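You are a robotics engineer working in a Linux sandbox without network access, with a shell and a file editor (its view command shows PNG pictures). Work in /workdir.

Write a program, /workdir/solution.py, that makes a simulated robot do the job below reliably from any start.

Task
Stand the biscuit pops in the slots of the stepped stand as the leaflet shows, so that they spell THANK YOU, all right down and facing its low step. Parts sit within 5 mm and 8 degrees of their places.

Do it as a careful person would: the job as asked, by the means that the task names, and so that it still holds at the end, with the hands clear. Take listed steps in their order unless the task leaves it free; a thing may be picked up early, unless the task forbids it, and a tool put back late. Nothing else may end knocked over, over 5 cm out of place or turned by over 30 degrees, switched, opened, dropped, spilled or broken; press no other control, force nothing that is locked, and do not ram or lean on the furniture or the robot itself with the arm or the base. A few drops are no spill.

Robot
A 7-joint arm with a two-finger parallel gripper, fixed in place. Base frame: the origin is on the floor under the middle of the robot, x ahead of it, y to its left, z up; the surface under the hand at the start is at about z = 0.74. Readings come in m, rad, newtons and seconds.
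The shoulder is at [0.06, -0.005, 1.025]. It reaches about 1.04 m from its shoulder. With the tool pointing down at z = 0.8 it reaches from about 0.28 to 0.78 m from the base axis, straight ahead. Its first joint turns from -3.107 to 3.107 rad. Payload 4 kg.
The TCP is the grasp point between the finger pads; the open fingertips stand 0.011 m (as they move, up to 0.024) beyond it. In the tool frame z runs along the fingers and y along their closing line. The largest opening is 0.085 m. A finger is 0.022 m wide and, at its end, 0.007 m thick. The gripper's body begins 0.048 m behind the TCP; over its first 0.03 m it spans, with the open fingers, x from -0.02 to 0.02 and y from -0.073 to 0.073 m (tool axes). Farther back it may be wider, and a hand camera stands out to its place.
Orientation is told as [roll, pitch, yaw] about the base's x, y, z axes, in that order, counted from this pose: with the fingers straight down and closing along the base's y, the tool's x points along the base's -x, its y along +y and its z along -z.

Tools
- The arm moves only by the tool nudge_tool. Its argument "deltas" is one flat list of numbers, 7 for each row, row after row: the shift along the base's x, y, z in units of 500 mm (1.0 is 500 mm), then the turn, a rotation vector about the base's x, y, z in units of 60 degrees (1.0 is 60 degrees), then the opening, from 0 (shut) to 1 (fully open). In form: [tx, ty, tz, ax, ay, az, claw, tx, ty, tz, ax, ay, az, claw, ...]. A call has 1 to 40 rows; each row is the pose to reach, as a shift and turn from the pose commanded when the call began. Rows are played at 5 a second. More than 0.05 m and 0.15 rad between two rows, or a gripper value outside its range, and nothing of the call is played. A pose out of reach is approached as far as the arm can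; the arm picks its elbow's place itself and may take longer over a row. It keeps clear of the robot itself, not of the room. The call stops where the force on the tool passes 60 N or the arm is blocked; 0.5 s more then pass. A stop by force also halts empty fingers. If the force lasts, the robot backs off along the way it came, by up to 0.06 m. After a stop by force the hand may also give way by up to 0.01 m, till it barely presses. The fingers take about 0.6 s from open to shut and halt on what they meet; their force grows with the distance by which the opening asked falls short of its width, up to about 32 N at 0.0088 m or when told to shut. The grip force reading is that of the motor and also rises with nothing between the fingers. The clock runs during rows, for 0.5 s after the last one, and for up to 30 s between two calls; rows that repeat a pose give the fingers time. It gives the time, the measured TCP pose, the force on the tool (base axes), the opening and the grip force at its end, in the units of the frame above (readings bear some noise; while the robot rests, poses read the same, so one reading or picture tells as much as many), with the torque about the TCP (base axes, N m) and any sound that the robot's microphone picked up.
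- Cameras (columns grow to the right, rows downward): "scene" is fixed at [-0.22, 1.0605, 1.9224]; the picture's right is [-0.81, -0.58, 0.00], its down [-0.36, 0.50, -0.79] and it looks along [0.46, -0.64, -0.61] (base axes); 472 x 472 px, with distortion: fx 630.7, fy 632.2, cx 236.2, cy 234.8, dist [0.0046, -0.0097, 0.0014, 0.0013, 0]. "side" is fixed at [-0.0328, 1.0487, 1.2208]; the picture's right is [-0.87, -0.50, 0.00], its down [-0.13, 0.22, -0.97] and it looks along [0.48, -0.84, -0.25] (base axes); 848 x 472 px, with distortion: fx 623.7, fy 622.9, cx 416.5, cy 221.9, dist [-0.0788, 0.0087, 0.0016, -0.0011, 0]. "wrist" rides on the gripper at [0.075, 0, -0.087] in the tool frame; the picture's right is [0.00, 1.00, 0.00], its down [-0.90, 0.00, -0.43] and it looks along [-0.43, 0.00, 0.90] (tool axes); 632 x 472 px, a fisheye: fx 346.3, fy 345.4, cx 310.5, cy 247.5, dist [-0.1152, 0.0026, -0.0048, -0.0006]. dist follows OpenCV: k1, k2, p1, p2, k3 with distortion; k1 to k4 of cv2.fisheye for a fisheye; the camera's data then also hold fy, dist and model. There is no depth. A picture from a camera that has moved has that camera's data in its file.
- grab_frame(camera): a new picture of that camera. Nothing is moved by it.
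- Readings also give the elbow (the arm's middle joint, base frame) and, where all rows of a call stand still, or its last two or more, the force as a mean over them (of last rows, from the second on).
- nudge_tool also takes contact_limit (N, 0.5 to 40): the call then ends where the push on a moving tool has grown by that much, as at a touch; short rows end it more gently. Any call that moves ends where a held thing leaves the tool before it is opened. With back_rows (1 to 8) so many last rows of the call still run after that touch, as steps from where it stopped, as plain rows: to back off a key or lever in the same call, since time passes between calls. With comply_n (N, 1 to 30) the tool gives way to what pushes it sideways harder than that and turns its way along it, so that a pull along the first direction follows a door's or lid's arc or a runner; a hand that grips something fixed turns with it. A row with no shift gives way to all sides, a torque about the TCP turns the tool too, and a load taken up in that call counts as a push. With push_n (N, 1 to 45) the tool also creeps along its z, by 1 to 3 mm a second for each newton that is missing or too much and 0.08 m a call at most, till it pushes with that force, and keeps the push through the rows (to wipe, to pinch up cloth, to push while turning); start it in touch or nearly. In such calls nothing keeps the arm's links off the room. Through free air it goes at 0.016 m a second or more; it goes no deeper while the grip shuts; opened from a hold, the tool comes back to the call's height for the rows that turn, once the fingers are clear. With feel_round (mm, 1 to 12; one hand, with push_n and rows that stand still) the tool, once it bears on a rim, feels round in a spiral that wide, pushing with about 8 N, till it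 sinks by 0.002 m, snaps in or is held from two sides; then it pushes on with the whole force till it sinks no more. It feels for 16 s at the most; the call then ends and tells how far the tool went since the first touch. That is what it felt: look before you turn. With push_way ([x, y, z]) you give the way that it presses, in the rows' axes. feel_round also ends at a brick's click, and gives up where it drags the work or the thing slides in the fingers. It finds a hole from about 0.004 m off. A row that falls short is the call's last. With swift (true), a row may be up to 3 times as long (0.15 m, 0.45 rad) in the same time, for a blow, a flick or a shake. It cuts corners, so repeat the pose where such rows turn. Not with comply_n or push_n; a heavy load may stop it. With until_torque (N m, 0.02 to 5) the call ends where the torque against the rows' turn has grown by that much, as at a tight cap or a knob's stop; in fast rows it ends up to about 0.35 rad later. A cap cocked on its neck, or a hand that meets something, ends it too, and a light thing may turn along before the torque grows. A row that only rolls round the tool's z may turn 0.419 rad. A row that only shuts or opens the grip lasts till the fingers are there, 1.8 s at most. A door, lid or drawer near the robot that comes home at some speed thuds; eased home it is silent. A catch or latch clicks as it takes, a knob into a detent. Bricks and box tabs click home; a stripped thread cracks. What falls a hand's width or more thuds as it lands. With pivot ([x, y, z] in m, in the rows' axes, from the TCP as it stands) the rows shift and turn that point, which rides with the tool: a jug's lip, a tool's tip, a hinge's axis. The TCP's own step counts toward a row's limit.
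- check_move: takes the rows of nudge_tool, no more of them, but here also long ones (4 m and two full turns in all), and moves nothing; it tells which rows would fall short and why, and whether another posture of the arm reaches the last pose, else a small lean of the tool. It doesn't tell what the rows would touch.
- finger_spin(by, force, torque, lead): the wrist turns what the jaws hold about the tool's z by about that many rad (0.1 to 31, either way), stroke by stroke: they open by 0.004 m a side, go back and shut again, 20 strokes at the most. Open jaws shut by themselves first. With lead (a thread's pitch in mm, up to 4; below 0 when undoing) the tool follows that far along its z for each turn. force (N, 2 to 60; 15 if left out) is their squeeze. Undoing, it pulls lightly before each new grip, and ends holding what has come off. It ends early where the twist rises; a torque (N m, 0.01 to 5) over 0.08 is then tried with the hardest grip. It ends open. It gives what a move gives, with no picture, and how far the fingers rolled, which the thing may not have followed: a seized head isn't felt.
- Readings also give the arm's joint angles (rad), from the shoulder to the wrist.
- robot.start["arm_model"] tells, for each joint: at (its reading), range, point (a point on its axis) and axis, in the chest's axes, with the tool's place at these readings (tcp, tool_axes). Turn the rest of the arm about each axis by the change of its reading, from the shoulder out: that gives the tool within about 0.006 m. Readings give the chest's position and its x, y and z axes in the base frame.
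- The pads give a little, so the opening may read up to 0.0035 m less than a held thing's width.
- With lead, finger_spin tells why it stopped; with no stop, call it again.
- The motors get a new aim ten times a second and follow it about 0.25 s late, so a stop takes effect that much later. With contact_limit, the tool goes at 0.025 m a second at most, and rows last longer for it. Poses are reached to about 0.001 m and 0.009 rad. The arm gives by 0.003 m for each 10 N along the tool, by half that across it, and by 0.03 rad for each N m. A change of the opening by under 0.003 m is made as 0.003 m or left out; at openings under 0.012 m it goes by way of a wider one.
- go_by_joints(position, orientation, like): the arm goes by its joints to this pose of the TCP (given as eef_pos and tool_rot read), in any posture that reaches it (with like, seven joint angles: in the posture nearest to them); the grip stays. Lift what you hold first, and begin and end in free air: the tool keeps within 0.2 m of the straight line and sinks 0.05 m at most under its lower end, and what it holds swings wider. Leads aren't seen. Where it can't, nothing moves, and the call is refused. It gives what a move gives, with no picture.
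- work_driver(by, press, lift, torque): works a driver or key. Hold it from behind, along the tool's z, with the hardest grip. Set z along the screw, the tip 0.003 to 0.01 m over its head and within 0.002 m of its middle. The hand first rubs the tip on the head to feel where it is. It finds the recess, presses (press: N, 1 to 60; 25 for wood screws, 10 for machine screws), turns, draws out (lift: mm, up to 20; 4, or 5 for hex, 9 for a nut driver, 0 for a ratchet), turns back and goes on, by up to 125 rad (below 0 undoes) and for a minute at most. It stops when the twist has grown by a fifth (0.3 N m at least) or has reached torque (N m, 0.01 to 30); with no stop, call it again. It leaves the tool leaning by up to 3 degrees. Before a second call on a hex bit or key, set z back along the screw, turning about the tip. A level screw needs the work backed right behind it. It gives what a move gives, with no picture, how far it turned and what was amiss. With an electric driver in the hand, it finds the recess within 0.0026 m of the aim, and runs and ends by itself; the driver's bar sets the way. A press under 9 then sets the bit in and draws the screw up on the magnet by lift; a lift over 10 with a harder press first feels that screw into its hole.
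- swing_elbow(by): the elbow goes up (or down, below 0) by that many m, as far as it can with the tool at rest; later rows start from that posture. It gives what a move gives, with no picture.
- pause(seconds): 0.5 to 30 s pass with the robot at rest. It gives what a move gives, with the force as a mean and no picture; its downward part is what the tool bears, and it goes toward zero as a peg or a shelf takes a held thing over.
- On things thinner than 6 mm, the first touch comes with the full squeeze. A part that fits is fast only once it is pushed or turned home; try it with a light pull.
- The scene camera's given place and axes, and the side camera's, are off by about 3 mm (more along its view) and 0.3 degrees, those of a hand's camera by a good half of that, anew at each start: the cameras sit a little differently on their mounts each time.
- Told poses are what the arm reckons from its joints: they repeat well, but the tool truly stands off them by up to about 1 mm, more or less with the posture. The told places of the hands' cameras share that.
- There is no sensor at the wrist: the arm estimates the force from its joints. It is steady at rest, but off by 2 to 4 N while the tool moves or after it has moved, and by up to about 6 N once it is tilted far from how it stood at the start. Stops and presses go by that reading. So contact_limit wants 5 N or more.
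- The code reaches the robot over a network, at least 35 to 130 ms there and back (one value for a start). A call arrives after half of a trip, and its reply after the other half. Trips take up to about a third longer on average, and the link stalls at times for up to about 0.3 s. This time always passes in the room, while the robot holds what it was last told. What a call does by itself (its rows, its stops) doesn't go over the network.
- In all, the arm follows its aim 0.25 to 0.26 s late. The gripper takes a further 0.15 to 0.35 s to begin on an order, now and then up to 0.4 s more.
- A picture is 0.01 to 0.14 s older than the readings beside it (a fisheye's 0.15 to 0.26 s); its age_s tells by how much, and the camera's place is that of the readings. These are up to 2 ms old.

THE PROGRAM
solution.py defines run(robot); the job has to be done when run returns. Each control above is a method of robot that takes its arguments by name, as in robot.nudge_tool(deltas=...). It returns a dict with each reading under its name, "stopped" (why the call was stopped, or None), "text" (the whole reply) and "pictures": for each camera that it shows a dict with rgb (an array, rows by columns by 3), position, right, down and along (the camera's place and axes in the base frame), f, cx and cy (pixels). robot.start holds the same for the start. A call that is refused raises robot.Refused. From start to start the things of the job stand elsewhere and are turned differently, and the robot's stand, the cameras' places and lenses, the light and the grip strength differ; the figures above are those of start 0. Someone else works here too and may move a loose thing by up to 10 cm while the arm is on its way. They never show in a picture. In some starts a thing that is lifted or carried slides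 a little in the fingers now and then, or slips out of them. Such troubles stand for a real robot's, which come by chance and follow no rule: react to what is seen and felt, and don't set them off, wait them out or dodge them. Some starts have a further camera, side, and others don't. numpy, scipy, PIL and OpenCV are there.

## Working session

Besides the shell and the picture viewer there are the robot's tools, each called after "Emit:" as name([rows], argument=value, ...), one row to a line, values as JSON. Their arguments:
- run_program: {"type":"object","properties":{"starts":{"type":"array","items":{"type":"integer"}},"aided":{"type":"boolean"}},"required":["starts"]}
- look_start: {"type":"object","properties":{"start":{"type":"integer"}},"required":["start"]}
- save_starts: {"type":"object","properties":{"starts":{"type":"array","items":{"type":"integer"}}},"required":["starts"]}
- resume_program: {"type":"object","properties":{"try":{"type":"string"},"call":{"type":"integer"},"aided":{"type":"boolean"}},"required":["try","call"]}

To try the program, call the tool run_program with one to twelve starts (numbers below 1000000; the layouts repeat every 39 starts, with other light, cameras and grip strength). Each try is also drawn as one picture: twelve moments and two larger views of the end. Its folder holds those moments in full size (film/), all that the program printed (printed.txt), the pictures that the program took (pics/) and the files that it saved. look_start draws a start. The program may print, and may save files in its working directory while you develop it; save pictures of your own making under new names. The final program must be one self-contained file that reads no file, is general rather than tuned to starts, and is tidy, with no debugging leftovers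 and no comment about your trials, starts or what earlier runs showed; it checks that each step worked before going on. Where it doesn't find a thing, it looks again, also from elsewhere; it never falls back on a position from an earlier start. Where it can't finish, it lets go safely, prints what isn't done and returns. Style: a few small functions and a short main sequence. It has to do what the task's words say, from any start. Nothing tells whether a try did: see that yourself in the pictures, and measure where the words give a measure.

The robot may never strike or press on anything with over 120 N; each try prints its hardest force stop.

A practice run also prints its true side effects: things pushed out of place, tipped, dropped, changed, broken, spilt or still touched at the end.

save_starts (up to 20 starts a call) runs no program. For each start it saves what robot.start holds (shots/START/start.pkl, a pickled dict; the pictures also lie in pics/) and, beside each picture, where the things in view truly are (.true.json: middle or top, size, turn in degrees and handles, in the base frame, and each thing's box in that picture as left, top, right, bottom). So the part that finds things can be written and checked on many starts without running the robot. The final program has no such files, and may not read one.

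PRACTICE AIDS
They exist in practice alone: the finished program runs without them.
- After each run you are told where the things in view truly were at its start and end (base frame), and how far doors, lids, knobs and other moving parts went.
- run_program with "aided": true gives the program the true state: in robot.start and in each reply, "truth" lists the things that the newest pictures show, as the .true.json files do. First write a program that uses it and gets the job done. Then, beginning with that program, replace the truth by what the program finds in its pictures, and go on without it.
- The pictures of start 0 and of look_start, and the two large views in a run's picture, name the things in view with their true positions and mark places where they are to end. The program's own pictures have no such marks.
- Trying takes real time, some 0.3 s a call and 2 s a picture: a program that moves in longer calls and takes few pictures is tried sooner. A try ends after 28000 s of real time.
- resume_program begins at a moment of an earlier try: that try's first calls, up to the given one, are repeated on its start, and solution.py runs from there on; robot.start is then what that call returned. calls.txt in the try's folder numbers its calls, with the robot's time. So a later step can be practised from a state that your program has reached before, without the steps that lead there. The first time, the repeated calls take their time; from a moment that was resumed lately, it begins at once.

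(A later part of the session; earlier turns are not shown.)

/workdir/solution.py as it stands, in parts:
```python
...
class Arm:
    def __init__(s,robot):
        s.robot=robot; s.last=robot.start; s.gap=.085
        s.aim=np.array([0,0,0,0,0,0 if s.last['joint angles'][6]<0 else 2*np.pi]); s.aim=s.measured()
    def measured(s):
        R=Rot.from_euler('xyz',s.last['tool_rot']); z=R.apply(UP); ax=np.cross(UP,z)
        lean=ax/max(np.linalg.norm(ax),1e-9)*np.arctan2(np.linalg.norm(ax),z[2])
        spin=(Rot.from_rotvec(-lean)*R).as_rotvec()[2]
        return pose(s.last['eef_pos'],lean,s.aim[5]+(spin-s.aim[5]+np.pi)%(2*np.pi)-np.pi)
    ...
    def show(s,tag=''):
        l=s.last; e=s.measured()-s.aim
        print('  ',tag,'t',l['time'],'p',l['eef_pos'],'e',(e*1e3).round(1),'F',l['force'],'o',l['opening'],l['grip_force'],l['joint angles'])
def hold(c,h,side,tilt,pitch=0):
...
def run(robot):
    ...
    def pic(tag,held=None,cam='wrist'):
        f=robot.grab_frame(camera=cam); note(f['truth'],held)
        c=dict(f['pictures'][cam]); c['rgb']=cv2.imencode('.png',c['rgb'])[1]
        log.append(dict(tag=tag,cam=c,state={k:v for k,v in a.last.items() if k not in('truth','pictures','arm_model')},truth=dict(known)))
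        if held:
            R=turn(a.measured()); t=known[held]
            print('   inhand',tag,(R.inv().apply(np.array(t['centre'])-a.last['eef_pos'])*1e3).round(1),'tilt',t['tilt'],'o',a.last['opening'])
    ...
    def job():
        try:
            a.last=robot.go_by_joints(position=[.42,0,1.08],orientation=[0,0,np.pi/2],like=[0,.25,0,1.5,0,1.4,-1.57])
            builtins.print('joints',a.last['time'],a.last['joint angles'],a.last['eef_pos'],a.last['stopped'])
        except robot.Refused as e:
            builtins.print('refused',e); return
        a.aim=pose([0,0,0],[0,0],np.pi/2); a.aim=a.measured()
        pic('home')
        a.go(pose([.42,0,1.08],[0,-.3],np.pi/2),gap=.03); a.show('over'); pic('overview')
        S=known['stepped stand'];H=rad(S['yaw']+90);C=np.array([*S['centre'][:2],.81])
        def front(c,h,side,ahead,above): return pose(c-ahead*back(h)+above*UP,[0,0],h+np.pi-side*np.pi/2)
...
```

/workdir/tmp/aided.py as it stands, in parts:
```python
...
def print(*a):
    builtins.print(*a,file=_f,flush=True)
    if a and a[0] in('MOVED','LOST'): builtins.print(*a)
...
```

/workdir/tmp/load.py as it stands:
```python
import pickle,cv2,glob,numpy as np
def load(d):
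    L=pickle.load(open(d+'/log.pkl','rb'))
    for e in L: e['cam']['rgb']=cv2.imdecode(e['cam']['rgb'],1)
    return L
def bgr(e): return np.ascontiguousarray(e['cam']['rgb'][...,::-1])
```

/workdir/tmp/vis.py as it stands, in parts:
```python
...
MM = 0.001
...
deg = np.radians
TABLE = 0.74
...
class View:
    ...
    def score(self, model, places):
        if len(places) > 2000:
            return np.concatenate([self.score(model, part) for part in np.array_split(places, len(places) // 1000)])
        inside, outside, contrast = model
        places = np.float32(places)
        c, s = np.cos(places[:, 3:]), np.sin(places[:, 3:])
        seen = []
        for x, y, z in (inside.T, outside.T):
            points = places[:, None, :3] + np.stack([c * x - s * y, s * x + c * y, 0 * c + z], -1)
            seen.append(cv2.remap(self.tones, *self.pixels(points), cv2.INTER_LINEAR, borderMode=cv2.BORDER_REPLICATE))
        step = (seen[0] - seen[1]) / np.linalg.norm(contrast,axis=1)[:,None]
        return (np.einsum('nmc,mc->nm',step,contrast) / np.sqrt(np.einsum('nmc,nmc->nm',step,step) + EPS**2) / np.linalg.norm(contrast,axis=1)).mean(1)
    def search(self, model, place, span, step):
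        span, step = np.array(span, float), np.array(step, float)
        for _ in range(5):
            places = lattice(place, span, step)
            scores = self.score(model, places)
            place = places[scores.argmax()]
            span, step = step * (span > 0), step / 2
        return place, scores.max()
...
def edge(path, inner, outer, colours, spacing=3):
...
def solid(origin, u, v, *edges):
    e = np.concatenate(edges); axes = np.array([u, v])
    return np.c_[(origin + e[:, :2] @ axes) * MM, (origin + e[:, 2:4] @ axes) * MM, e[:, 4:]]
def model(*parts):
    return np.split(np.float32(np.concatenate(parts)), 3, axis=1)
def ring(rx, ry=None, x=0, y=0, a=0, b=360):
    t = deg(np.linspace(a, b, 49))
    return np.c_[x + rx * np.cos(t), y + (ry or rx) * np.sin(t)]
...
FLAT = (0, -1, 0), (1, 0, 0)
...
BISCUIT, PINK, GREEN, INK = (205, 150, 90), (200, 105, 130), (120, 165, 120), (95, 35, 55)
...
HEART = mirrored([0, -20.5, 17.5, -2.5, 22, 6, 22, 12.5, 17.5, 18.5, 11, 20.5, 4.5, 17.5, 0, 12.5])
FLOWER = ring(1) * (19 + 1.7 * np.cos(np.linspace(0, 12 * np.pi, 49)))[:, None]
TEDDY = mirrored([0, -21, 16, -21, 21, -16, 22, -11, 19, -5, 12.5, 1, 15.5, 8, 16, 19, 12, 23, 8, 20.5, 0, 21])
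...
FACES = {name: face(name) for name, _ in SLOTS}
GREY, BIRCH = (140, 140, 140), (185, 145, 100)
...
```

View /workdir/tmp/a.png

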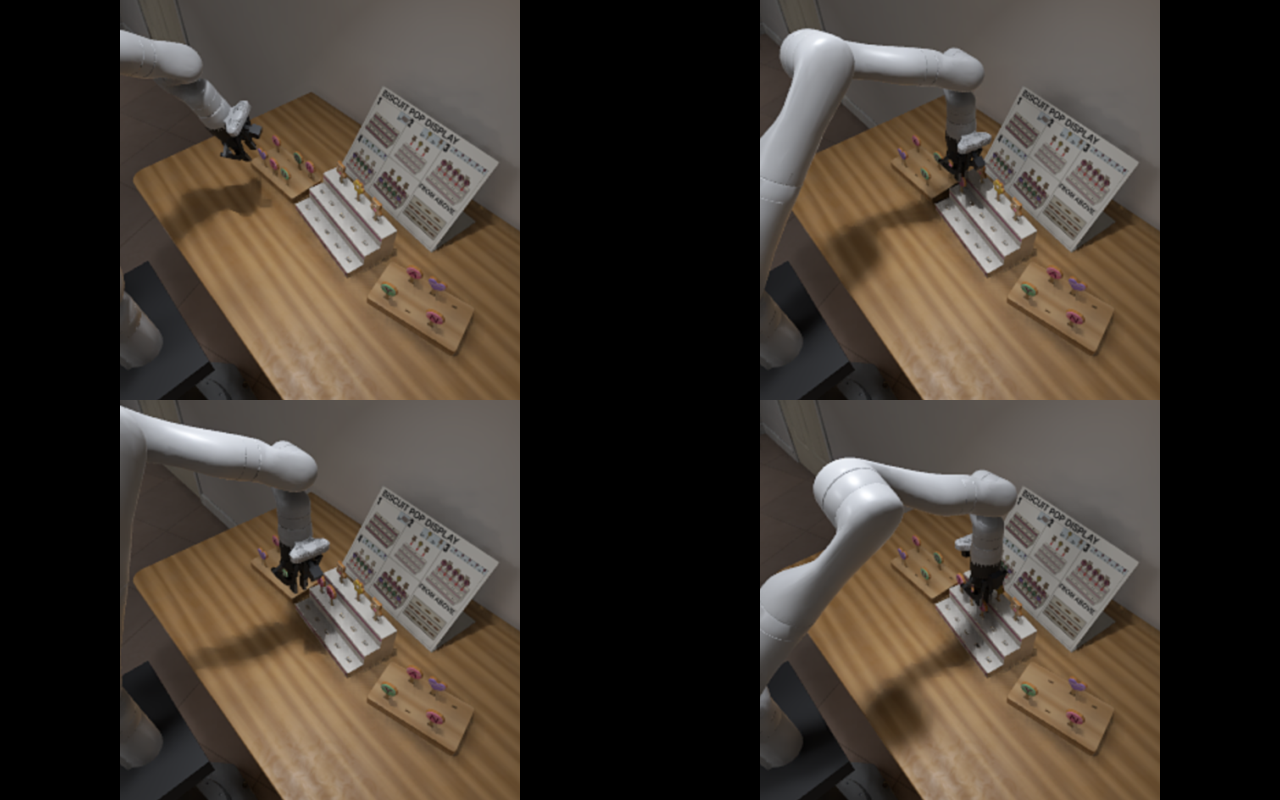

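```bash
cd /workdir; cat >> tmp/vis.py <<'E'

SHADE = (135, 105, 75)
def lying(name, face_up):
    stick = edge([(-4.75, -26), (-4.75, -72), (4.75, -72), (4.75, -26)], -2, 2, (BIRCH, SHADE), 4)
    outline = {"teddy": TEDDY, "heart": HEART * 1.03, "flower": FLOWER * 1.05}.get(name, ring(21.5))
    if face_up:
        x, y, z = np.split(np.hstack(FACES[name])[:, :6].reshape(-1, 3), 3, 1)
        top = np.c_[np.hstack([z + 26 * MM, y, 3 * MM - x]).reshape(-1, 6), FACES[name][2]]
        return model(top[::2], solid((26, 0, 4), *FLAT, stick))
    return model(solid((26, 0, 10), *FLAT, edge(outline, -2, 2, (BISCUIT, SHADE), 4)), solid((26, 0, 8), *FLAT, stick))
E
cat > tmp/t15.py <<'E'
import sys,time; sys.path.insert(0,'tmp')
from load import *; from vis import *
import glob
M=pickle.load(open('tmp/mounts.pkl','rb'))
key=lambda n: n.upper() if len(n)==1 else n.rstrip('LR')
for d in sorted(glob.glob('runs/009_start*')):
    for e in load(d):
        tag=e['tag'].split()
        if tag[0] not in('dropped','lying'): continue
        t=e['truth'][tag[1]]; v=View(e['cam'],M[d]); t0=time.time(); out=[]
        p=np.array(e['state']['eef_pos']); span=(.16,.12,0,np.pi) if tag[0]=='dropped' else (.03,.03,0,np.pi)
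        for up in (1,0):
            q,s=v.search(lying(key(tag[1]),up),[p[0],p[1]+.02,TABLE,0],span,(.004,.004,0,deg(8)))
            er=(q[:2]-t['centre'][:2])*1e3
            out.append(f"{'up' if up else 'dn'} {s:.2f} "+(f"({er[0]:.0f},{er[1]:.0f},{(np.degrees(q[3])-t['yaw']-90+180)%360-180:.0f})" if np.linalg.norm(er)<15 else 'else'))
        if tag[0]=='dropped':
            out.append('empty %.2f %.2f'%tuple(v.search(lying(key(tag[1]),up),[.53,p[1]+.02,TABLE,0],(.07,.12,0,np.pi),(.004,.004,0,deg(8)))[1] for up in (1,0)))
        print(d[9:],e['tag'].ljust(15),*[o.ljust(24) for o in out],round(time.time()-t0))
E
python tmp/t15.py
```

```text
start11 dropped y       up 0.65 (-2,-1,2)        dn 0.31 (-12,0,164)      empty 0.19 0.22          3
start11 lying y         up 0.73 (-0,-0,1)        dn 0.24 else             0
start11 dropped teddyR  up 0.31 else             dn 0.67 (0,0,180)        empty 0.18 0.21          4
start11 lying teddyR    up 0.30 (1,-2,178)       dn 0.72 (2,-1,179)       0
start11 dropped n       up 0.29 else             dn 0.50 (-2,-1,-178)     empty 0.14 0.24          4
start11 lying n         up 0.29 (4,-2,178)       dn 0.62 (-1,-1,178)      0
start11 dropped flower  up 0.41 (-1,-1,179)      dn 0.68 (-2,-0,179)      empty 0.15 0.18          3
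start11 lying flower    up 0.40 (2,1,176)        dn 0.65 (-0,0,180)       0
start26 dropped y       up 0.60 (-0,-1,1)        dn 0.29 else             empty 0.23 0.25          4
start26 lying y         up 0.72 (0,-1,1)         dn 0.30 (-1,2,2)         0
start26 dropped teddyR  up 0.22 else             dn 0.67 (1,-0,180)       empty 0.22 0.20          5
start26 lying teddyR    up 0.22 (-5,-6,12)       dn 0.65 (2,-1,179)       0
start26 dropped n       up 0.65 (-1,0,0)         dn 0.36 else             empty 0.21 0.23          4
start26 lying n         up 0.75 (-0,-1,-0)       dn 0.28 else             0
start26 dropped flower  up 0.42 (-1,-1,178)      dn 0.71 (-1,-1,179)      empty 0.22 0.26          4
start26 lying flower    up 0.37 (0,-0,176)       dn 0.61 (-0,-0,178)      0
start3 dropped y       up 0.70 (-0,-0,1)        dn 0.33 (2,1,2)          empty 0.16 0.19          3
start3 lying y         up 0.76 (1,-0,0)         dn 0.38 (-0,2,2)         0
start3 dropped teddyR  up 0.24 else             dn 0.68 (2,2,-180)       empty 0.18 0.20          5
start3 lying teddyR    up 0.20 else             dn 0.66 (1,1,-180)       0
start3 dropped n       up 0.26 else             dn 0.65 (-0,1,-180)      empty 0.20 0.19          3
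start3 lying n         up 0.27 (2,-1,180)       dn 0.72 (1,0,-180)       0
start3 dropped flower  up 0.38 (-2,-0,179)      dn 0.67 (-2,0,-180)      empty 0.17 0.17          3
start3 lying flower    up 0.31 (-1,1,176)       dn 0.62 (-1,1,179)       0
start4 dropped y       up 0.59 (0,1,0)          dn 0.25 else             empty 0.22 0.25          3
start4 lying y         up 0.71 (-0,0,0)         dn 0.21 else             0
start4 dropped teddyR  up 0.23 else             dn 0.74 (1,1,180)        empty 0.22 0.22          3
start4 lying teddyR    up 0.26 (2,1,-180)       dn 0.69 (2,1,180)        0
start4 dropped n       up 0.23 else             dn 0.66 (0,0,-180)       empty 0.22 0.27          3
start4 lying n         up 0.24 (-9,-2,180)      dn 0.65 (0,0,-180)       0
start4 dropped flower  up 0.55 (-0,1,-0)        dn 0.65 (-1,2,-0)        empty 0.22 0.23          3
start4 lying flower    up 0.62 (0,0,-0)         dn 0.69 (-0,1,-1)        0
start8 dropped y       up 0.66 (-0,0,0)         dn 0.30 else             empty 0.22 0.23          3
start8 lying y         up 0.70 (-0,-0,1)        dn 0.31 (-2,2,-0)        0
start8 dropped teddyR  up 0.38 else             dn 0.29 else             empty 0.23 0.24          3
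start8 dropped n       up 0.22 else             dn 0.64 (0,1,-180)       empty 0.21 0.25          3
start8 lying n         up 0.27 (2,-1,180)       dn 0.67 (1,0,180)        0
start8 dropped flower  up 0.41 (-1,1,178)       dn 0.69 (-2,1,-180)      empty 0.19 0.20          3
start8 lying flower    up 0.31 (1,2,177)        dn 0.60 (-1,2,-180)      0
start9 dropped y       up 0.63 (-1,-1,1)        dn 0.30 (2,0,2)          empty 0.22 0.21          3
start9 lying y         up 0.75 (-0,-1,0)        dn 0.33 (-2,1,2)         0
start9 dropped teddyR  up 0.22 else             dn 0.72 (3,1,-180)       empty 0.24 0.21          3
start9 lying teddyR    up 0.19 else             dn 0.58 (2,0,180)        0
start9 dropped n       up 0.23 else             dn 0.40 else             empty 0.21 0.26          3
start9 lying n         up 0.23 (1,-2,177)       dn 0.63 (0,-1,179)       0
start9 dropped flower  up 0.34 else             dn 0.53 (-1,-0,179)      empty 0.22 0.25          3
start9 lying flower    up 0.31 (-5,-5,-178)     dn 0.50 (-1,1,178)       0
```

```bash
cd /workdir; cat > tmp/main.py <<'E'
"""Stand the biscuit pops in the stepped stand so that they spell THANK YOU.

A place is [x, y, z, heading]; a thing's own axes are back, left and up, and a pop's origin is the
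middle of its biscuit. A tool pose is [x, y, z, lean about x, lean about y, spin]. The spin stays
between 0 and a full turn, so the wrist never winds up. Things are found by fitting models of their
colour edges to the pictures of the hand camera.
"""
import cv2
import numpy as np
from numpy import pi, radians
from numpy.linalg import norm
from scipy.optimize import least_squares
from scipy.spatial.transform import Rotation

# ---------------------------------------------------------------- the job and its measures

MM = 0.001
UP = np.array([0.0, 0.0, 1.0])
TABLE, BLOCK_TOP = 0.74, 0.768
STICK, SEATED = 0.074, 0.052  # a biscuit's middle over its stick's tip, and over its slot's mouth
# The leaflet's steps, in order: how far back, how high, the slots' pitch, the pops from the left.
STEPS = [(0.05, 0.85, 0.080, ["teddy", "flower", "teddy"]),
         (0.00, 0.81, 0.054, ["T", "H", "A", "N", "K"]),
         (-0.05, 0.77, 0.054, ["heart", "Y", "O", "U", "heart"])]
SLOTS = [(name, np.array([x, pitch * ((len(row) - 1) / 2 - i), z]))
         for x, z, pitch, row in STEPS for i, name in enumerate(row)]

HOME = np.array([0.42, 0, 1.08, 0, 0, pi / 2])
POSTURE = [0, 0.25, 0, 1.5, 0, 1.4, -1.57]
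SHOULDER, WRIST, REACH = np.array([0.06, 0, 1.025]), 0.31, 0.722
CRUISE, LANE = 0.955, 0.12  # the hand travels this high, this far before the stand's middle
SLANT = radians(55)  # lean of the hand as it takes a lying pop to stand it up


class Trouble(Exception):
    """A step did not work."""


def axes(heading):
    """Back, left and up of a thing with this heading."""
    c, s = np.cos(heading), np.sin(heading)
    return np.array([[c, s, 0], [-s, c, 0], UP])


def at(place, offset):
    """The place that lies at an offset in another place's own axes."""
    return np.r_[place[:3] + np.asarray(offset) @ axes(place[3]), place[3]]


def offset_from(place, point):
    return axes(place[3]) @ (point[:3] - place[:3])


def lattice(place, span, step):
    """Places round a place: span and step are for back, left and heading."""
    ticks = [np.linspace(-s, s, 2 * round(s / d) + 1) for s, d in zip(span, step)]
    grid = np.stack(np.meshgrid(*ticks), -1).reshape(-1, 3)
    return place + np.c_[grid[:, :2] @ axes(place[3])[:2], grid[:, 2]]


# ---------------------------------------------------------------- edge models
# A model has one row for each bit of edge: a point on either side and the change of tone between.
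# They are drawn in mm, with outlines running anticlockwise.

def tone(rgb):
    """Colour and brightness on a log scale: steps in it don't depend on the light."""
    r, g, b = np.moveaxis(np.log(np.float32(rgb) + 6), -1, 0)
    return np.stack([r - g, b - g, 0.133 * (r + g + b)], -1)


def edge(path, inner, outer, colours, spacing=3):
    path = np.array(path, float)
    length = np.r_[0, np.cumsum(norm(np.diff(path, axis=0), axis=1))]
    ticks = np.linspace(0, length[-1], round(length[-1] / spacing) + 1)
    knots = np.stack([np.interp(ticks, length, column) for column in path.T], 1)
    middle, ahead = (knots[1:] + knots[:-1]) / 2, np.diff(knots, axis=0)
    out = ahead[:, ::-1] * [1, -1] / norm(ahead, axis=1)[:, None]
    contrast = np.tile(tone(colours[0]) - tone(colours[1]), (len(out), 1))
    return np.c_[middle + inner * out, middle + outer * out, contrast]


def stroke(path, width, colours, spacing=3):
    return np.r_[edge(path, 0, width, colours, spacing), edge(path, 0, -width, colours, spacing)]


def drawn(origin, plane, *edges):
    rows = np.concatenate(edges)
    return np.c_[(origin + rows[:, :2] @ plane) * MM, (origin + rows[:, 2:4] @ plane) * MM, rows[:, 4:]]


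def ring(rx, ry=None, x=0, y=0, start=0):
    angle = np.linspace(start, 2 * pi, 49)
    return np.c_[x + rx * np.cos(angle), y + (ry or rx) * np.sin(angle)]


def mirrored(*half):
    return np.r_[np.array(half), np.array(half[-2::-1]) * [-1, 1]]


WHITE, GREY, BLACK, CREAM = (200, 200, 200), (140, 140, 140), (55, 55, 55), (225, 205, 180)
WOOD, SHADE, BIRCH, GOLD = (190, 150, 105), (135, 105, 75), (185, 145, 100), (170, 145, 90)
BISCUIT, FUR, YELLOW, PURPLE = (205, 150, 90), (185, 140, 105), (195, 170, 60), (145, 110, 175)
PINK, GREEN, INK, ROSE = (200, 105, 130), (120, 165, 120), (95, 35, 55), (130, 85, 100)
FLAT, FRONT, SIDE = np.array([[(0, -1, 0), (1, 0, 0)], [(0, -1, 0), UP], [(1, 0, 0), UP]])
HEART = mirrored((0, -20.5), (17.5, -2.5), (22, 6), (22, 12.5), (17.5, 18.5), (11, 20.5), (4.5, 17.5), (0, 12.5))
TEDDY = mirrored((0, -21), (16, -21), (21, -16), (22, -11), (19, -5), (12.5, 1), (15.5, 8), (16, 19), (12, 23),
                 (8, 20.5), (0, 21))
FLOWER = ring(1) * (19 + 1.7 * np.cos(np.linspace(0, 12 * pi, 49)))[:, None]
LETTERS = {"T": [[(-8, 10), (8, 10)], [(0, 9), (0, -10.5)]],
           "H": [[(-7.3, 10.5), (-7.3, -10.5)], [(7.3, 10.5), (7.3, -10.5)], [(-4.5, 0), (4.5, 0)]],
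           "A": [[(-8.3, -11), (0, 11), (8.3, -11)], [(-3.5, -3.5), (3.5, -3.5)]],
           "N": [[(-7.3, -10.5), (-7.3, 10.5), (7.3, -10.5), (7.3, 10.5)]],
           "K": [[(-6.8, 10.5), (-6.8, -10.5)], [(7.2, 10.5), (-5, 0), (7.2, -10.5)]],
           "Y": [[(-8.5, 10.5), (0, 0), (8.5, 10.5)], [(0, 0), (0, -10.5)]],
           "O": [ring(8.8, 10)],
           "U": [[(-7.5, 10.5), *ring(7.5, y=-2.8, start=pi), (7.5, 10.5)]]}


def decoration(name):
    """The rim of a pop's icing, and the marks that are piped on it."""
    if name == "teddy":
        eyes = [edge(ring(1, x=x, y=12), -1, 2, (BLACK, FUR), 1) for x in (-7.3, 7.3)]
        muzzle = edge(ring(5.4, y=5), -1.5, 1.5, (CREAM, FUR))
        belly = edge(HEART * 0.28 - [0, 10.5], -1.5, 1.5, (PINK, FUR), 1.5)
        return edge(TEDDY * 0.9, -1.5, 1.5, (FUR, BISCUIT)), [*eyes, muzzle, belly]
    if name == "flower":
        return edge(FLOWER, -2, 2, (YELLOW, BISCUIT)), [edge(ring(5.5), -2, 2, (WHITE, YELLOW), 2)]
    if name == "heart":
        return edge(HEART, -2, 2, (PURPLE, BISCUIT)), []
    icing = GREEN if name in "YOU" else PINK
    return edge(ring(19.6), -2, 2, (icing, BISCUIT), 4), [stroke(line, 3, (INK, icing)) for line in LETTERS[name]]


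def standing_pop(name):
    rim, marks = decoration(name)
    return np.concatenate([drawn((-4.8, 0, 0), FRONT, rim)] + [drawn((-6.8, 0, 0), FRONT, mark) for mark in marks])


def lying_pop(name, face_up):
    """A pop that lies flat, head to the back; the origin is on the table under its biscuit."""
    stick = edge([(-4.75, -26), (-4.75, -72), (4.75, -72), (4.75, -26)], -2, 2, (BIRCH, SHADE), 4)
    if face_up:
        rim, marks = decoration(name)
        return np.r_[drawn((0, 0, 9), FLAT, rim, *marks)[::2], drawn((0, 0, 4), FLAT, stick)]
    outline = {"teddy": TEDDY, "heart": HEART * 1.03, "flower": FLOWER * 1.05}.get(name, ring(21.5))
    return np.r_[drawn((0, 0, 10), FLAT, edge(outline, -2, 2, (BISCUIT, SHADE), 4)), drawn((0, 0, 8), FLAT, stick)]


def stand_step(x, z):
    """The pink stripe on a step's riser, and the ends of its tread."""
    stripe = stroke([(-138, 0), (138, 0)], 14, (ROSE, WHITE), 20)
    ends = [edge([(140 * s, -20 * s), (140 * s, 20 * s)], -5, 5, (WHITE, WOOD), 6) for s in (1, -1)]
    return np.r_[drawn((x - 25, 0, z - 11.5), FRONT, stripe), drawn((x, 0, z), FLAT, *ends)]


FACES = {name: standing_pop(name) for name, _ in SLOTS}
STAND = np.concatenate([stand_step(x / MM, z / MM) for x, z, _, _ in STEPS])
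RIM = drawn((0, 0, 0.5), FLAT, edge(mirrored((0, -4.4), (7, -4.4), (8.3, -3), (8.3, 3), (7, 4.4), (0, 4.4)),
                                    0, 2.5, (GOLD, WHITE), 1.5))
# A stick's tip as the hand camera sees it, from above and from the stick's right.
TIP = np.r_[drawn((0, 0, 0), SIDE, stroke([(0, 0), (0, 16)], 2.5, (BIRCH, GREY), 4)),
            drawn((0, 5.4, 4.7), FLAT, edge([(0, 0.4), (0, -0.4)], -2, 2, (BIRCH, GREY), 0.2))]


# ---------------------------------------------------------------- seeing

class View:
    """A picture of the hand camera. mount is how far the camera sits off its told place and axes."""

    def __init__(self, picture, mount):
        self.picture, self.mount = picture, mount
        self.tones = tone(cv2.GaussianBlur(np.float32(picture["rgb"]), (0, 0), 0.8))

    def pixels(self, points):
        p = self.picture
        told = np.array([p["right"], p["down"], p["along"]])
        origin = (p["position"] + self.mount[:3] @ told).astype(points.dtype)
        frame = (Rotation.from_rotvec(self.mount[3:]).as_matrix() @ told).astype(points.dtype)
        x, y, z = np.moveaxis((points - origin) @ frame.T, -1, 0)
        radius = np.hypot(x, y) + 1e-9
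        angle = np.arctan2(radius, z)
        scale = angle * np.polyval(np.r_[p["dist"][3::-1], 1].astype(points.dtype), angle * angle) / radius
        return p["cx"] + p["f"] * x * scale, p["cy"] + p["fy"] * y * scale

    def tones_at(self, points, places):
        (x, y, z), c, s = points.T, np.cos(places[:, 3:]), np.sin(places[:, 3:])
        points = places[:, None, :3] + np.stack(np.broadcast_arrays(c * x - s * y, s * x + c * y, z), -1)
        u, v = self.pixels(points)
        return cv2.remap(self.tones, np.float32(u), np.float32(v), cv2.INTER_LINEAR, borderMode=cv2.BORDER_REPLICATE)

    def scores(self, model, places):
        """How well the picture shows a model's edges at each place, from -1 to 1."""
        inner, outer, contrast = np.split(np.float32(model), 3, axis=1)
        size, scores = norm(contrast, axis=1), []
        for part in np.array_split(np.float32(places), len(places) // 1000 + 1):
            step = self.tones_at(inner, part) - self.tones_at(outer, part)
            strength = np.sqrt(np.einsum("nmc,nmc->nm", step, step) + (size / 2) ** 2)
            scores.append((np.einsum("nmc,mc->nm", step, contrast) / strength / size).mean(1))
        return np.concatenate(scores)

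    def fit(self, model, place, span, step):
        """The best place of a model within a span, and its score."""
        span, step = np.array(span), np.array(step)
        for _ in range(5):
            places = lattice(place, span, step)
            scores = self.scores(model, places)
            place, span, step = places[scores.argmax()], step * (span > 0), step / 2
        return place, scores.max()

    def stand(self, guess, span):
        return self.fit(STAND, guess, (span, 1.5 * span, radians(30)), (6 * MM, 10 * MM, radians(2.5)))

    def rim(self, guess, span=7 * MM):
        return self.fit(RIM, guess, (span, span, 0), (MM, MM, 1))

    def pops(self, centre, span):
        """Name and place of each pop that stands within a span, with its face this way."""
        step = (3 * MM, 3 * MM, radians(15))
        places, found = lattice(centre, (*span, radians(30)), step), []
        scores = np.max([self.scores(face, places) for face in FACES.values()], 0)
        while scores.max() > 0.3:
            guess = places[scores.argmax()]
            fits = {name: self.fit(face, guess, step, step) for name, face in FACES.items()}
            name = max(fits, key=lambda name: fits[name][1])
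            if fits[name][1] > 0.42:
                found.append((name, fits[name][0]))
            scores[norm(places - guess, axis=1, ord=np.inf) < 0] = 0
            scores[norm(places[:, :2] - guess[:2], axis=1) < 0.035] = 0
        return found

    def lying(self, name, centre, span):
        """Place of a pop that lies within a span and whether its face is up, or None."""
        for face_up, least in ((True, 0.48), (False, 0.45)):
            place, score = self.fit(lying_pop(name, face_up), centre, (*span, pi), (4 * MM, 4 * MM, radians(6)))
            if score > least:
                return place, face_up
        return None

    def shows(self, name, place):
        return any(seen == name and norm(pop[:2] - place[:2]) < 8 * MM for seen, pop in self.pops(place, (6 * MM, 3 * MM)))


def calibrate(views, stand):
    """The stand's exact place and the camera's mount, from the slots' rims in opposite views."""
    rims = [(view, slot, *view.rim(at(stand, slot))) for view in views for _, slot in SLOTS]
    rims = [(view, slot, view.pixels(rim[:3])) for view, slot, rim, score in rims if score > 0.25]
    if len(rims) < 10:
        raise Trouble("too few of the stand's slots are in sight")

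    def misfit(x):
        for view in views:
            view.mount = x[3:]
        place = np.insert(x[:3], 2, 0)
        misses = [np.subtract(view.pixels(at(place, slot)[:3]), pixel) for view, slot, pixel in rims]
        return np.r_[np.ravel(misses) / 0.5, x[3:6] / 0.002, x[6:] / 0.004]

    x = least_squares(misfit, np.r_[np.delete(stand, 2), np.zeros(6)], loss="soft_l1", x_scale=MM).x
    return np.insert(x[:3], 2, 0), x[3:]


# ---------------------------------------------------------------- tool poses

def pose(position, axis, spin):
    """The pose in which axis points from the fingers to the wrist."""
    hinge = np.cross(UP, axis)
    lean = hinge * np.arctan2(norm(hinge), axis[2]) / max(norm(hinge), 1e-9)
    return np.r_[position[:3], lean[:2], spin]


def attitude(pose):
    return Rotation.from_rotvec([*pose[3:5], 0]) * Rotation.from_rotvec([0, 0, pose[5]])


def raised(pose, height):
    return pose + np.r_[0, 0, height, 0, 0, 0]


def face_grip(pop, side, tilt=0.0):
    """Fingers on both faces of a biscuit, from above; side 1 puts the camera and the tilt to its right."""
    axis = np.array([0, -side * np.sin(tilt), np.cos(tilt)]) @ axes(pop[3])
    return pose(pop[:3] + 0.028 * axis, axis, pop[3] + pi - side * pi / 2)


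def stick_grip(base, head, normal, slant, spin):
    """Fingers on both edges of a stick, with their lowest corner in the plane that the pop lay on."""
    axis = np.sin(slant) * head + np.cos(slant) * normal
    across = np.cos(slant) * head - np.sin(slant) * normal
    return pose(base[:3] - 0.041 * head + 0.024 * axis - 0.011 * across, axis, spin)


def overreach(pose):
    return max(0, norm(pose[:3] + WRIST * attitude(pose).apply(UP) - SHOULDER) - REACH)


def before(pop, side, distance=0.11, height=0.035):
    """A pose for looking at a pop's face, tilted as far as the arm's reach needs."""
    poses = [face_grip(at(pop, (-distance, 0, height)), side, tilt) for tilt in radians(range(0, 31, 2))]
    return min(poses, key=overreach)


def inward(place):
    return 1 if place[1] > 0 else -1


# ---------------------------------------------------------------- the arm

class Arm:
    def __init__(self, robot):
        self.robot, self.state = robot, robot.start
        self.gap, self.mount = 0.022, np.zeros(6)
        self.aim = np.r_[np.zeros(5), pi + pi * np.sign(self.state["joint angles"][6])]
        self.aim = self.measured()

    def measured(self):
        rotation = Rotation.from_euler("xyz", self.state["tool_rot"])
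        leaning = pose(np.array(self.state["eef_pos"]), rotation.apply(UP), self.aim[5])
        return leaning + np.r_[np.zeros(5), (attitude(leaning).inv() * rotation).as_rotvec()[2]]

    def unwind(self):
        """Go home in a posture that leaves every joint room."""
        try:
            self.state = self.robot.go_by_joints(position=HOME[:3].tolist(), orientation=[0, 0, HOME[5]], like=POSTURE)
            self.aim = HOME
            self.aim = self.measured()
        except self.robot.Refused:
            self.move(HOME)

    def move(self, *way, step=0.04, rest=2, **options):
        """Go through some poses in straight lines; tell whether the hand got there."""
        rows = [self.aim]
        for goal in way:
            change = goal - rows[-1]
            count = int(max(norm(change[:3]) / step, norm(change[3:]) / 0.135)) + 1
            rows.extend(np.linspace(rows[-1], goal, count + 1)[1:])
        rows = rows[1:] + rest * rows[-1:]
        for first in range(0, len(rows), 20):
            part, undo = rows[first:first + 20], attitude(self.aim).inv()
            deltas = [np.r_[(row - self.aim)[:3] / 0.5, (attitude(row) * undo).as_rotvec() / radians(60), self.gap / 0.085]
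                      for row in part]
            self.state = self.robot.nudge_tool(deltas=np.ravel(deltas).tolist(), **options)
            self.aim = part[-1]
            miss = self.measured() - self.aim
            if self.state["stopped"] or norm(miss[:3]) > 4 * MM or norm(miss[3:]) > 0.05:
                self.aim = self.measured()
                return False
        return True

    def go(self, *way, **options):
        if not self.move(*way, **options):
            raise Trouble(self.state["stopped"] or "a pose is out of reach")

    def feel(self, goal, step=2 * MM):
        """Creep to a pose, stopping at a touch; tell how far above it the hand ended."""
        self.move(goal, step=step, rest=0, contact_limit=7)
        return self.aim[2] - goal[2]

    def fingers(self, gap):
        self.gap = gap
        self.move(rest=3)

    def holding(self):
        return self.gap < 0.01 and self.state["grip_force"] > 2

    def squeeze(self):
        """Close by small steps: a full squeeze would break a biscuit."""
        for gap in (7, 6, 5, 4):
            self.fingers(gap * MM)
            if self.state["grip_force"] > 14:
                break
        if not self.holding():
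            raise Trouble("the fingers closed on nothing")

    def look(self):
        return View(self.robot.grab_frame(camera="wrist")["pictures"]["wrist"], self.mount)


# ---------------------------------------------------------------- the work

class Job:
    def __init__(self, robot):
        self.arm = Arm(robot)
        self.stand = np.array([0.62, 0, 0, 0])  # the middle of the reach, where the search begins
        self.pops = []  # name and place of the pops that were seen in the blocks
        self.way_out = []  # the poses by which the pop in the hand was taken

    def in_lane(self, pose):
        """The nearest pose in the free lane before the stand."""
        inside = max(0, offset_from(self.stand, pose)[0] + LANE)
        return np.r_[pose[:2] - inside * axes(self.stand[3])[0, :2], max(pose[2], CRUISE), pose[3:]]

    def route(self, goal):
        start, end = (raised(p, max(0, 0.88 - p[2])) for p in (self.arm.aim, goal))
        return start, self.in_lane(start), self.in_lane(end), end, goal

    def look_from(self, pose):
        self.arm.go(*self.route(pose))
        return self.arm.look()

    def seat(self, slot):
        return at(self.stand, slot + SEATED * UP)

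    def find_stand(self):
        side = np.sign(pi - self.arm.aim[5])
        for x, y in ((0.40, 0), (0.36, 0.15), (0.36, -0.15), (0.46, 0)):
            self.arm.go(np.array([x, y, 1.08, 0, -0.3, pi - side * pi / 2]))
            stand, score = self.arm.look().stand(np.array([0.62, y, 0, 0]), 0.17)
            if score > 0.35:
                self.stand = stand
                return
        raise Trouble("the stand is not in sight")

    def prepare(self):
        self.arm.unwind()
        self.find_stand()
        views = [self.look_from(face_grip(at(self.stand, (-LANE, 0, 0.925)), side)) for side in (1, -1)]
        self.stand, self.arm.mount = calibrate(views, self.stand)
        for centre in self.survey_places()[:2]:
            self.note_pops(self.look_from(before(centre, inward(centre), 0.18, 0.13)), centre, (0.12, 0.16))

    def survey_places(self):
        return [np.array([x, self.stand[1] + y * side, BLOCK_TOP + SEATED, 0])
                for y in (0.29, 0.4) for x in (0.62, 0.53, 0.7) for side in (-1, 1)]

    def note_pops(self, view, centre, span):
        """Replace what is known of the pops in an area by what a picture shows."""
        kept = [(name, pop) for name, pop in self.pops if any(abs(offset_from(centre, pop)[:2]) > np.add(span, 0.01))]
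        found = [(name, pop) for name, pop in view.pops(centre, span)
                 if any(abs(offset_from(self.stand, pop)[:2]) > (0.075, 0.14))]
        self.pops = kept + found
        return found

    def find_standing(self, name):
        """Go before a pop of this name in a block and give its place, or None if there is none."""
        for centre in [None, *self.survey_places()]:
            if centre is not None:
                self.note_pops(self.look_from(before(centre, inward(centre), 0.18, 0.13)), centre, (0.12, 0.16))
            for guess in [pop for seen, pop in self.pops if seen == name]:
                for seen, pop in self.note_pops(self.look_from(before(guess, inward(guess))), guess, (0.012, 0.012)):
                    if seen == name:
                        return pop
        return None

    def look_down(self, name, centre):
        """Look closely at a pop that should lie about here."""
        above = face_grip(np.r_[centre[:2], 0.87, 0], inward(centre))
        return self.look_from(above).lying(name, centre, (0.02, 0.02))

    def find_lying(self, name):
        """Place of a pop of this name that lies on the table, and whether its face is up."""
        for x in (0.40, 0.60):
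            for y in (0, 0.24, -0.24, 0.48, -0.48):
                centre = np.array([x, y, TABLE, 0])
                view = self.look_from(before(np.r_[x, y, 0.97, 0], inward(centre), 0.2 * (x > 0.5), 0))
                glimpse = view.lying(name, centre, (0.16, 0.14))
                found = glimpse and self.look_down(name, glimpse[0])
                if found:
                    return found
        raise Trouble(f"no {name} pop is in sight")

    def find_slot(self, slot, grip):
        """From the lane, see just where a slot is; find the stand anew if it has been moved."""
        for _ in range(3):
            view = self.look_from(self.in_lane(grip(self.seat(slot))))
            stand, _ = view.stand(self.stand, 0.1)
            rim, score = view.rim(at(self.stand, slot))
            if score > 0.25 and norm(stand[:2] - self.stand[:2]) < 0.015:
                self.stand = self.stand + rim - at(self.stand, slot)
                return
            self.find_stand()
        raise Trouble("the slot is not in sight")

    def choose_grip(self, pop, slot, turn):
        """Side and tilt that keep the carry within reach and the camera off the top row."""
        top_row = [self.seat(top)[:3] for _, top in SLOTS[:3]]

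        def cost(choice):
            side, tilt = choice
            grip, put = face_grip(pop, side * turn, tilt), face_grip(self.seat(slot), side, tilt)
            camera = grip[:3] + attitude(grip).apply([-0.075, 0, 0.087])
            crowding = max(0, 0.075 - norm(top_row - camera, axis=1).min())
            strain = max(map(overreach, [*self.lift_path(grip, pop), raised(put, 0.04)]))
            return tilt + 100 * (strain + crowding) + 0.01 * (side != inward(pop))

        return min(((side, tilt) for side in (1, -1) for tilt in radians(range(0, 27, 2))), key=cost)

    @staticmethod
    def lift_path(grip, pop):
        free = raised(grip, 0.035)
        return [free, np.r_[grip[:2] - 0.03 * axes(pop[3])[0, :2], max(free[2], CRUISE), grip[3:]]]

    def pick_up(self, *way_out):
        self.arm.squeeze()
        self.way_out = [self.arm.aim, *way_out]
        self.arm.go(way_out[0], step=0.012, rest=0)
        self.arm.go(*way_out[1:], rest=1)
        if not self.arm.holding():
            raise Trouble("the pop slipped out")

    def put_down(self, grip, *way_out):
        self.arm.move(*self.route(way_out[-1]), *way_out[::-1])
        self.arm.feel(grip)
        self.arm.fingers(0.022)
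        self.arm.move(way_out[0])

    def insert(self, slot, side, tilt):
        """Steer the held stick into its slot by sight, and let go once it is felt to be down."""
        self.find_slot(slot, lambda seat: face_grip(seat, side, tilt))
        seat = self.seat(slot)
        ready = at(seat, (-0.015, 0, 0.04))
        for _ in range(3):
            self.arm.go(face_grip(ready, side, tilt))
            if not self.arm.holding():
                raise Trouble("the pop slipped out")
            due = at(ready, -STICK * UP) + [0, 0, 0, pi * (side < 0)]
            tip, score = self.arm.look().fit(TIP, due, (6 * MM, 8 * MM, 0), (0.5 * MM, MM, 1))
            # A tip that seems off toward the camera may as well hang lower, so only half of that counts.
            back, left, _ = offset_from(ready, tip) if score > 0.25 else (2 * MM, 0, 0)
            goal = face_grip(at(seat, (-back, -left / 2, MM)), side, tilt)
            self.arm.go(raised(goal, 0.039), rest=1)
            if self.arm.feel(goal) < 0.012 + max(0, -side * left):
                self.arm.fingers(0.018)
                self.arm.go(raised(goal, 0.035), before(seat, side))
                return
            self.arm.go(raised(goal, 0.039), step=0.012, rest=0)
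        raise Trouble("the stick does not go into its slot")

    def transfer(self, pop, slot, turn=1):
        """Take a standing pop by its faces and set it in a slot; turn -1 turns it round on the way."""
        side, tilt = self.choose_grip(pop, slot, turn)
        grip = face_grip(pop, side * turn, tilt)
        approach = face_grip(at(pop, (-0.11, 0, 0.035)), side * turn, tilt)
        self.arm.gap = 0.022
        self.arm.go(*self.route(approach)[4 * int(norm(approach - self.arm.aim) < 0.6):], raised(grip, 0.035))
        if self.arm.feel(grip, step=5 * MM) > 3 * MM:
            raise Trouble("something is in the fingers' way")
        self.pops = [(name, other) for name, other in self.pops if other is not pop]
        self.pick_up(*self.lift_path(grip, pop))
        self.insert(slot, side, tilt)

    def take_lying(self, pop, slant, spin):
        """Take a lying pop by its stick, with the fingertips just over the table."""
        grip = stick_grip(pop, axes(pop[3])[0], UP, slant, spin)
        self.arm.gap = 0.022
        self.arm.go(*self.route(raised(grip, 0.02)))
        if self.arm.feel(raised(grip, -6 * MM), step=1.5 * MM) > 11 * MM:
            raise Trouble("something is in the fingers' way")
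        self.arm.go(raised(self.arm.aim, 1.2 * MM))
        self.pick_up(raised(grip, 0.03))

    def rescue(self, name, slot):
        """Bring a fallen pop to a free spot, and from there stand it up in its slot."""
        pop, _ = self.find_lying(name)
        side = -inward(at(self.stand, slot) - np.r_[0, at(self.stand, slot)[0] * np.tan(self.stand[3]), 0, 0])
        spot = np.array([0.38, 0, TABLE, pi - side * pi / 2])
        spin = (pop[3] - pi / 2) % pi + pi / 2
        self.take_lying(pop, 0, spin)
        grip = stick_grip(spot, axes(spot[3])[0], UP, 0, (spot[3] + spin - pop[3]) % (2 * pi))
        self.put_down(raised(grip, MM), raised(grip, 0.02))
        self.find_slot(slot, lambda seat: face_grip(seat, side))
        found = self.look_down(name, spot)
        if not found:
            raise Trouble(f"the {name} pop is not where it was laid")
        pop, face_up = found
        self.take_lying(pop, SLANT, pop[3] % (2 * pi))
        base = at(self.seat(slot), (2.5 * MM if face_up else 6.5 * MM, 0, 6 * MM))
        goal = stick_grip(base, UP, -axes(base[3])[0], SLANT, base[3] + pi - side * pi)
        self.arm.go(*self.route(raised(goal, 0.028)))
        if self.arm.feel(goal) > 6 * MM:
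            raise Trouble("the stick does not go into its slot")
        self.arm.fingers(0.022)
        self.arm.go(goal + np.r_[0.07 * attitude(goal).apply(UP), 0, 0, 0])
        self.withdraw()
        if not face_up:
            self.transfer(self.seat(slot), slot, turn=-1)

    def is_set(self, name, slot):
        """Whether the pop stands right down in its slot, seen from here or else from close by."""
        seat = self.seat(slot)
        return self.arm.look().shows(name, seat) or any(
            self.look_from(before(seat, side)).shows(name, seat) for side in (1, -1))

    def withdraw(self):
        """Put back what the hand still holds, and go home."""
        held = self.arm.holding()
        self.arm.fingers(self.arm.gap if held else 0.022)
        self.arm.move(raised(self.arm.aim, 0.035))
        if held:
            self.put_down(*self.way_out)
        self.arm.move(*self.route(HOME))
        self.arm.unwind()

    def fill(self, name, slot):
        for attempt in range(4):
            try:
                if attempt and self.is_set(name, slot):
                    return
                pop = self.find_standing(name)
                if pop is None:
                    self.rescue(name, slot)
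                else:
                    self.transfer(pop, slot)
                if self.is_set(name, slot):
                    return
            except Trouble as trouble:
                print(f"{name}: {trouble}")
                self.withdraw()


def run(robot):
    job = Job(robot)
    try:
        job.prepare()
        for name, slot in SLOTS:
            job.fill(name, slot)
        view = job.look_from(before(job.seat(SLOTS[5][1]), 1, 0.2, 0.12))
        missing = [name for name, slot in SLOTS if not (view.shows(name, job.seat(slot)) or job.is_set(name, slot))]
        print("Not in place: " + ", ".join(missing) if missing else "All pops stand in their slots.")
    except Trouble as trouble:
        print(f"The job is not done: {trouble}")
    job.withdraw()
E
sed -i '/ord=np.inf/d' tmp/main.py
cat > tmp/dev.py <<'E'


# ======== practice wrapper ========
import pickle as _pk, builtins as _bi, time as _tm, sys as _sys
_f=open('out.txt','w')
def _log(*a): _bi.print(*a,file=_f,flush=True)
def print(*a): _log('PRINT',*a); _bi.print(f'[{_R.t:.0f}s]',*a)
np.set_printoptions(precision=4,suppress=True,linewidth=200)
class _Rob:
    def __init__(s,r): s.r=r; s.start=r.start; s.Refused=r.Refused; s.log=[]; s.t=0; s.n=0; s.truth=r.start.get('truth',[]); s.state=r.start; s.hook=None
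    def call(s,name,**k):
        if s.hook: k=s.hook(name,k) or k
        o=getattr(s.r,name)(**k); s.n+=1
        if 'time' in o: s.t=o['time']; s.state=o
        if o.get('truth'): s.truth=o['truth']
        return o
    def nudge_tool(s,**k):
        o=s.call('nudge_tool',**k)
        _log(f'  #{s.n} t{o["time"]}',_sys._getframe(2).f_code.co_name,len(k['deltas'])//7,'p',o['eef_pos'],'F',o['force'],'o',o['opening'],o['grip_force'],'j',np.round(o['joint angles'],2).tolist(),o['stopped'] or '', 'THUD' if 'thud' in o['text'] else '')
        return o
    def go_by_joints(s,**k):
        try: o=s.call('go_by_joints',**k)
        except s.Refused as e: _log('REFUSED',e); raise
        _log(f'  #{s.n} t{o["time"]} joints',o['eef_pos'],o['stopped']); return o
    def grab_frame(s,**k):
        o=s.call('grab_frame',**k); c=dict(o['pictures']['wrist']); c['rgb']=cv2.imencode('.png',c['rgb'])[1]
        fr=_sys._getframe(2); tag=fr.f_code.co_name+' '+fr.f_back.f_code.co_name
        s.log.append(dict(tag=tag,n=s.n,cam=c,truth=o.get('truth'),mount=_J.arm.mount.copy(),stand=_J.stand.copy(),state={a:b for a,b in s.state.items() if a not in('truth','pictures','arm_model')}))
        _log(f'  #{s.n} PIC {len(s.log)-1}',tag); return o
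def _near(p,kind='biscuit'):
    T=[t for t in _R.truth if kind in t['name']]
    return min(T,key=lambda t:norm(np.array(t['centre'])-p[:3])) if T else None
def _wrap(cls,name,post):
    f=getattr(cls,name)
    def g(*a,**k):
        r=f(*a,**k); post(r,*a,**k); return r
    setattr(cls,name,g)
def _fit(r,v,model,place,span,step):
    if model is TIP:
        t=_near(r[0]+[0,0,.048,0]); 
        _log('TIP',round(float(r[1]),2),(offset_from(place,r[0])*1e3).round(1),'slide',t and round((place[2]-t['foot_top_z'][0])*1e3,1),t and t['tilt'],t and (offset_from(place,np.array(t['centre']))*1e3).round(1))
    elif model is STAND:
        t=_near(r[0],'stand'); _log('STAND',round(float(r[1]),2),r[0],t and (t['centre'],t['yaw']+90))
    elif model is RIM and _sys._getframe(3).f_code.co_name=='find_slot': _log('RIM',round(float(r[1]),2),(offset_from(place,r[0])*1e3).round(1))
    elif span[2]>3: _log('LYING',round(float(r[1]),2),r[0])
def _pops(r,v,c,span):
    out=[]
    for n,p in r:
        t=_near(p-[0,0,.026,0]); s=float(v.scores(FACES[n],p[None])[0])
        out.append(f'{n}:{s:.2f}'+(f"({t['name'].replace(' biscuit pop','').replace('letter ','')},{(offset_from(p,np.array(t['centre']))[:2]*1e3).round(1)},{np.degrees(p[3])-t['yaw']-90:.0f},tilt{t['tilt']})" if t else f'{(offset_from(c,p)[:2]*1e3).round(1)}'))
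    _log('POPS',span,*out)
_wrap(View,'fit',_fit); _wrap(View,'pops',_pops)
_wrap(Arm,'feel',lambda r,a,g,**k:_log('FEEL',_sys._getframe(2).f_code.co_name,round(r*1e3,1)))
_wrap(Job,'choose_grip',lambda r,*a:_log('GRIP',r[0],np.degrees(r[1]).round()))
def _mk(r,j,robot):
    global _J; _J=j
_wrap(Job,'__init__',_mk)
_run=run
def _dev(robot): _run(robot)
def run(robot):
    global _R; _R=_Rob(robot)
    try: _dev(_R)
    finally: _pk.dump(_R.log,open('log.pkl','wb'))
E
cat tmp/main.py tmp/dev.py > solution.py; cd tmp; python -c "
import main,pickle,numpy as np
from load import *
L=load('../runs/009_start3'); v=main.View(L[1]['cam'],np.zeros(6)); print(v.stand(np.array([.62,0,0,0]),.17))
e=[e for e in L if e['tag']=='survey 1'][0]; print(main.View(e['cam'],np.zeros(6)).pops(np.array([.66,.24,.82,0]),(.12,.16)))
e=[e for e in L if e['tag']=='lying n'][0]; print(main.View(e['cam'],np.zeros(6)).lying('N',np.array([.35,-.24,.74,0]),(.02,.02)))
"
```

```text
(array([ 0.67886202, -0.06424692,  0.        , -0.14453508]), np.float32(0.80121285))
[('K', array([ 0.71118147,  0.32509704,  0.82      , -0.03272492])), ('H', array([ 0.69780119,  0.15090513,  0.82      , -0.06544985])), ('O', array([ 0.70227273,  0.20885554,  0.82      , -0.06544985])), ('T', array([ 0.62774387,  0.24283147,  0.82      , -0.04908739])), ('U', array([ 0.62402453,  0.18528457,  0.82      , -0.04908739])), ('heart', array([ 0.63205647,  0.30133996,  0.82      , -0.03272492])), ('teddy', array([ 0.70688113,  0.26698221,  0.82      , -0.03272492]))]
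(array([ 0.3467521 , -0.2337925 ,  0.74      , -3.18086256]), False)
```

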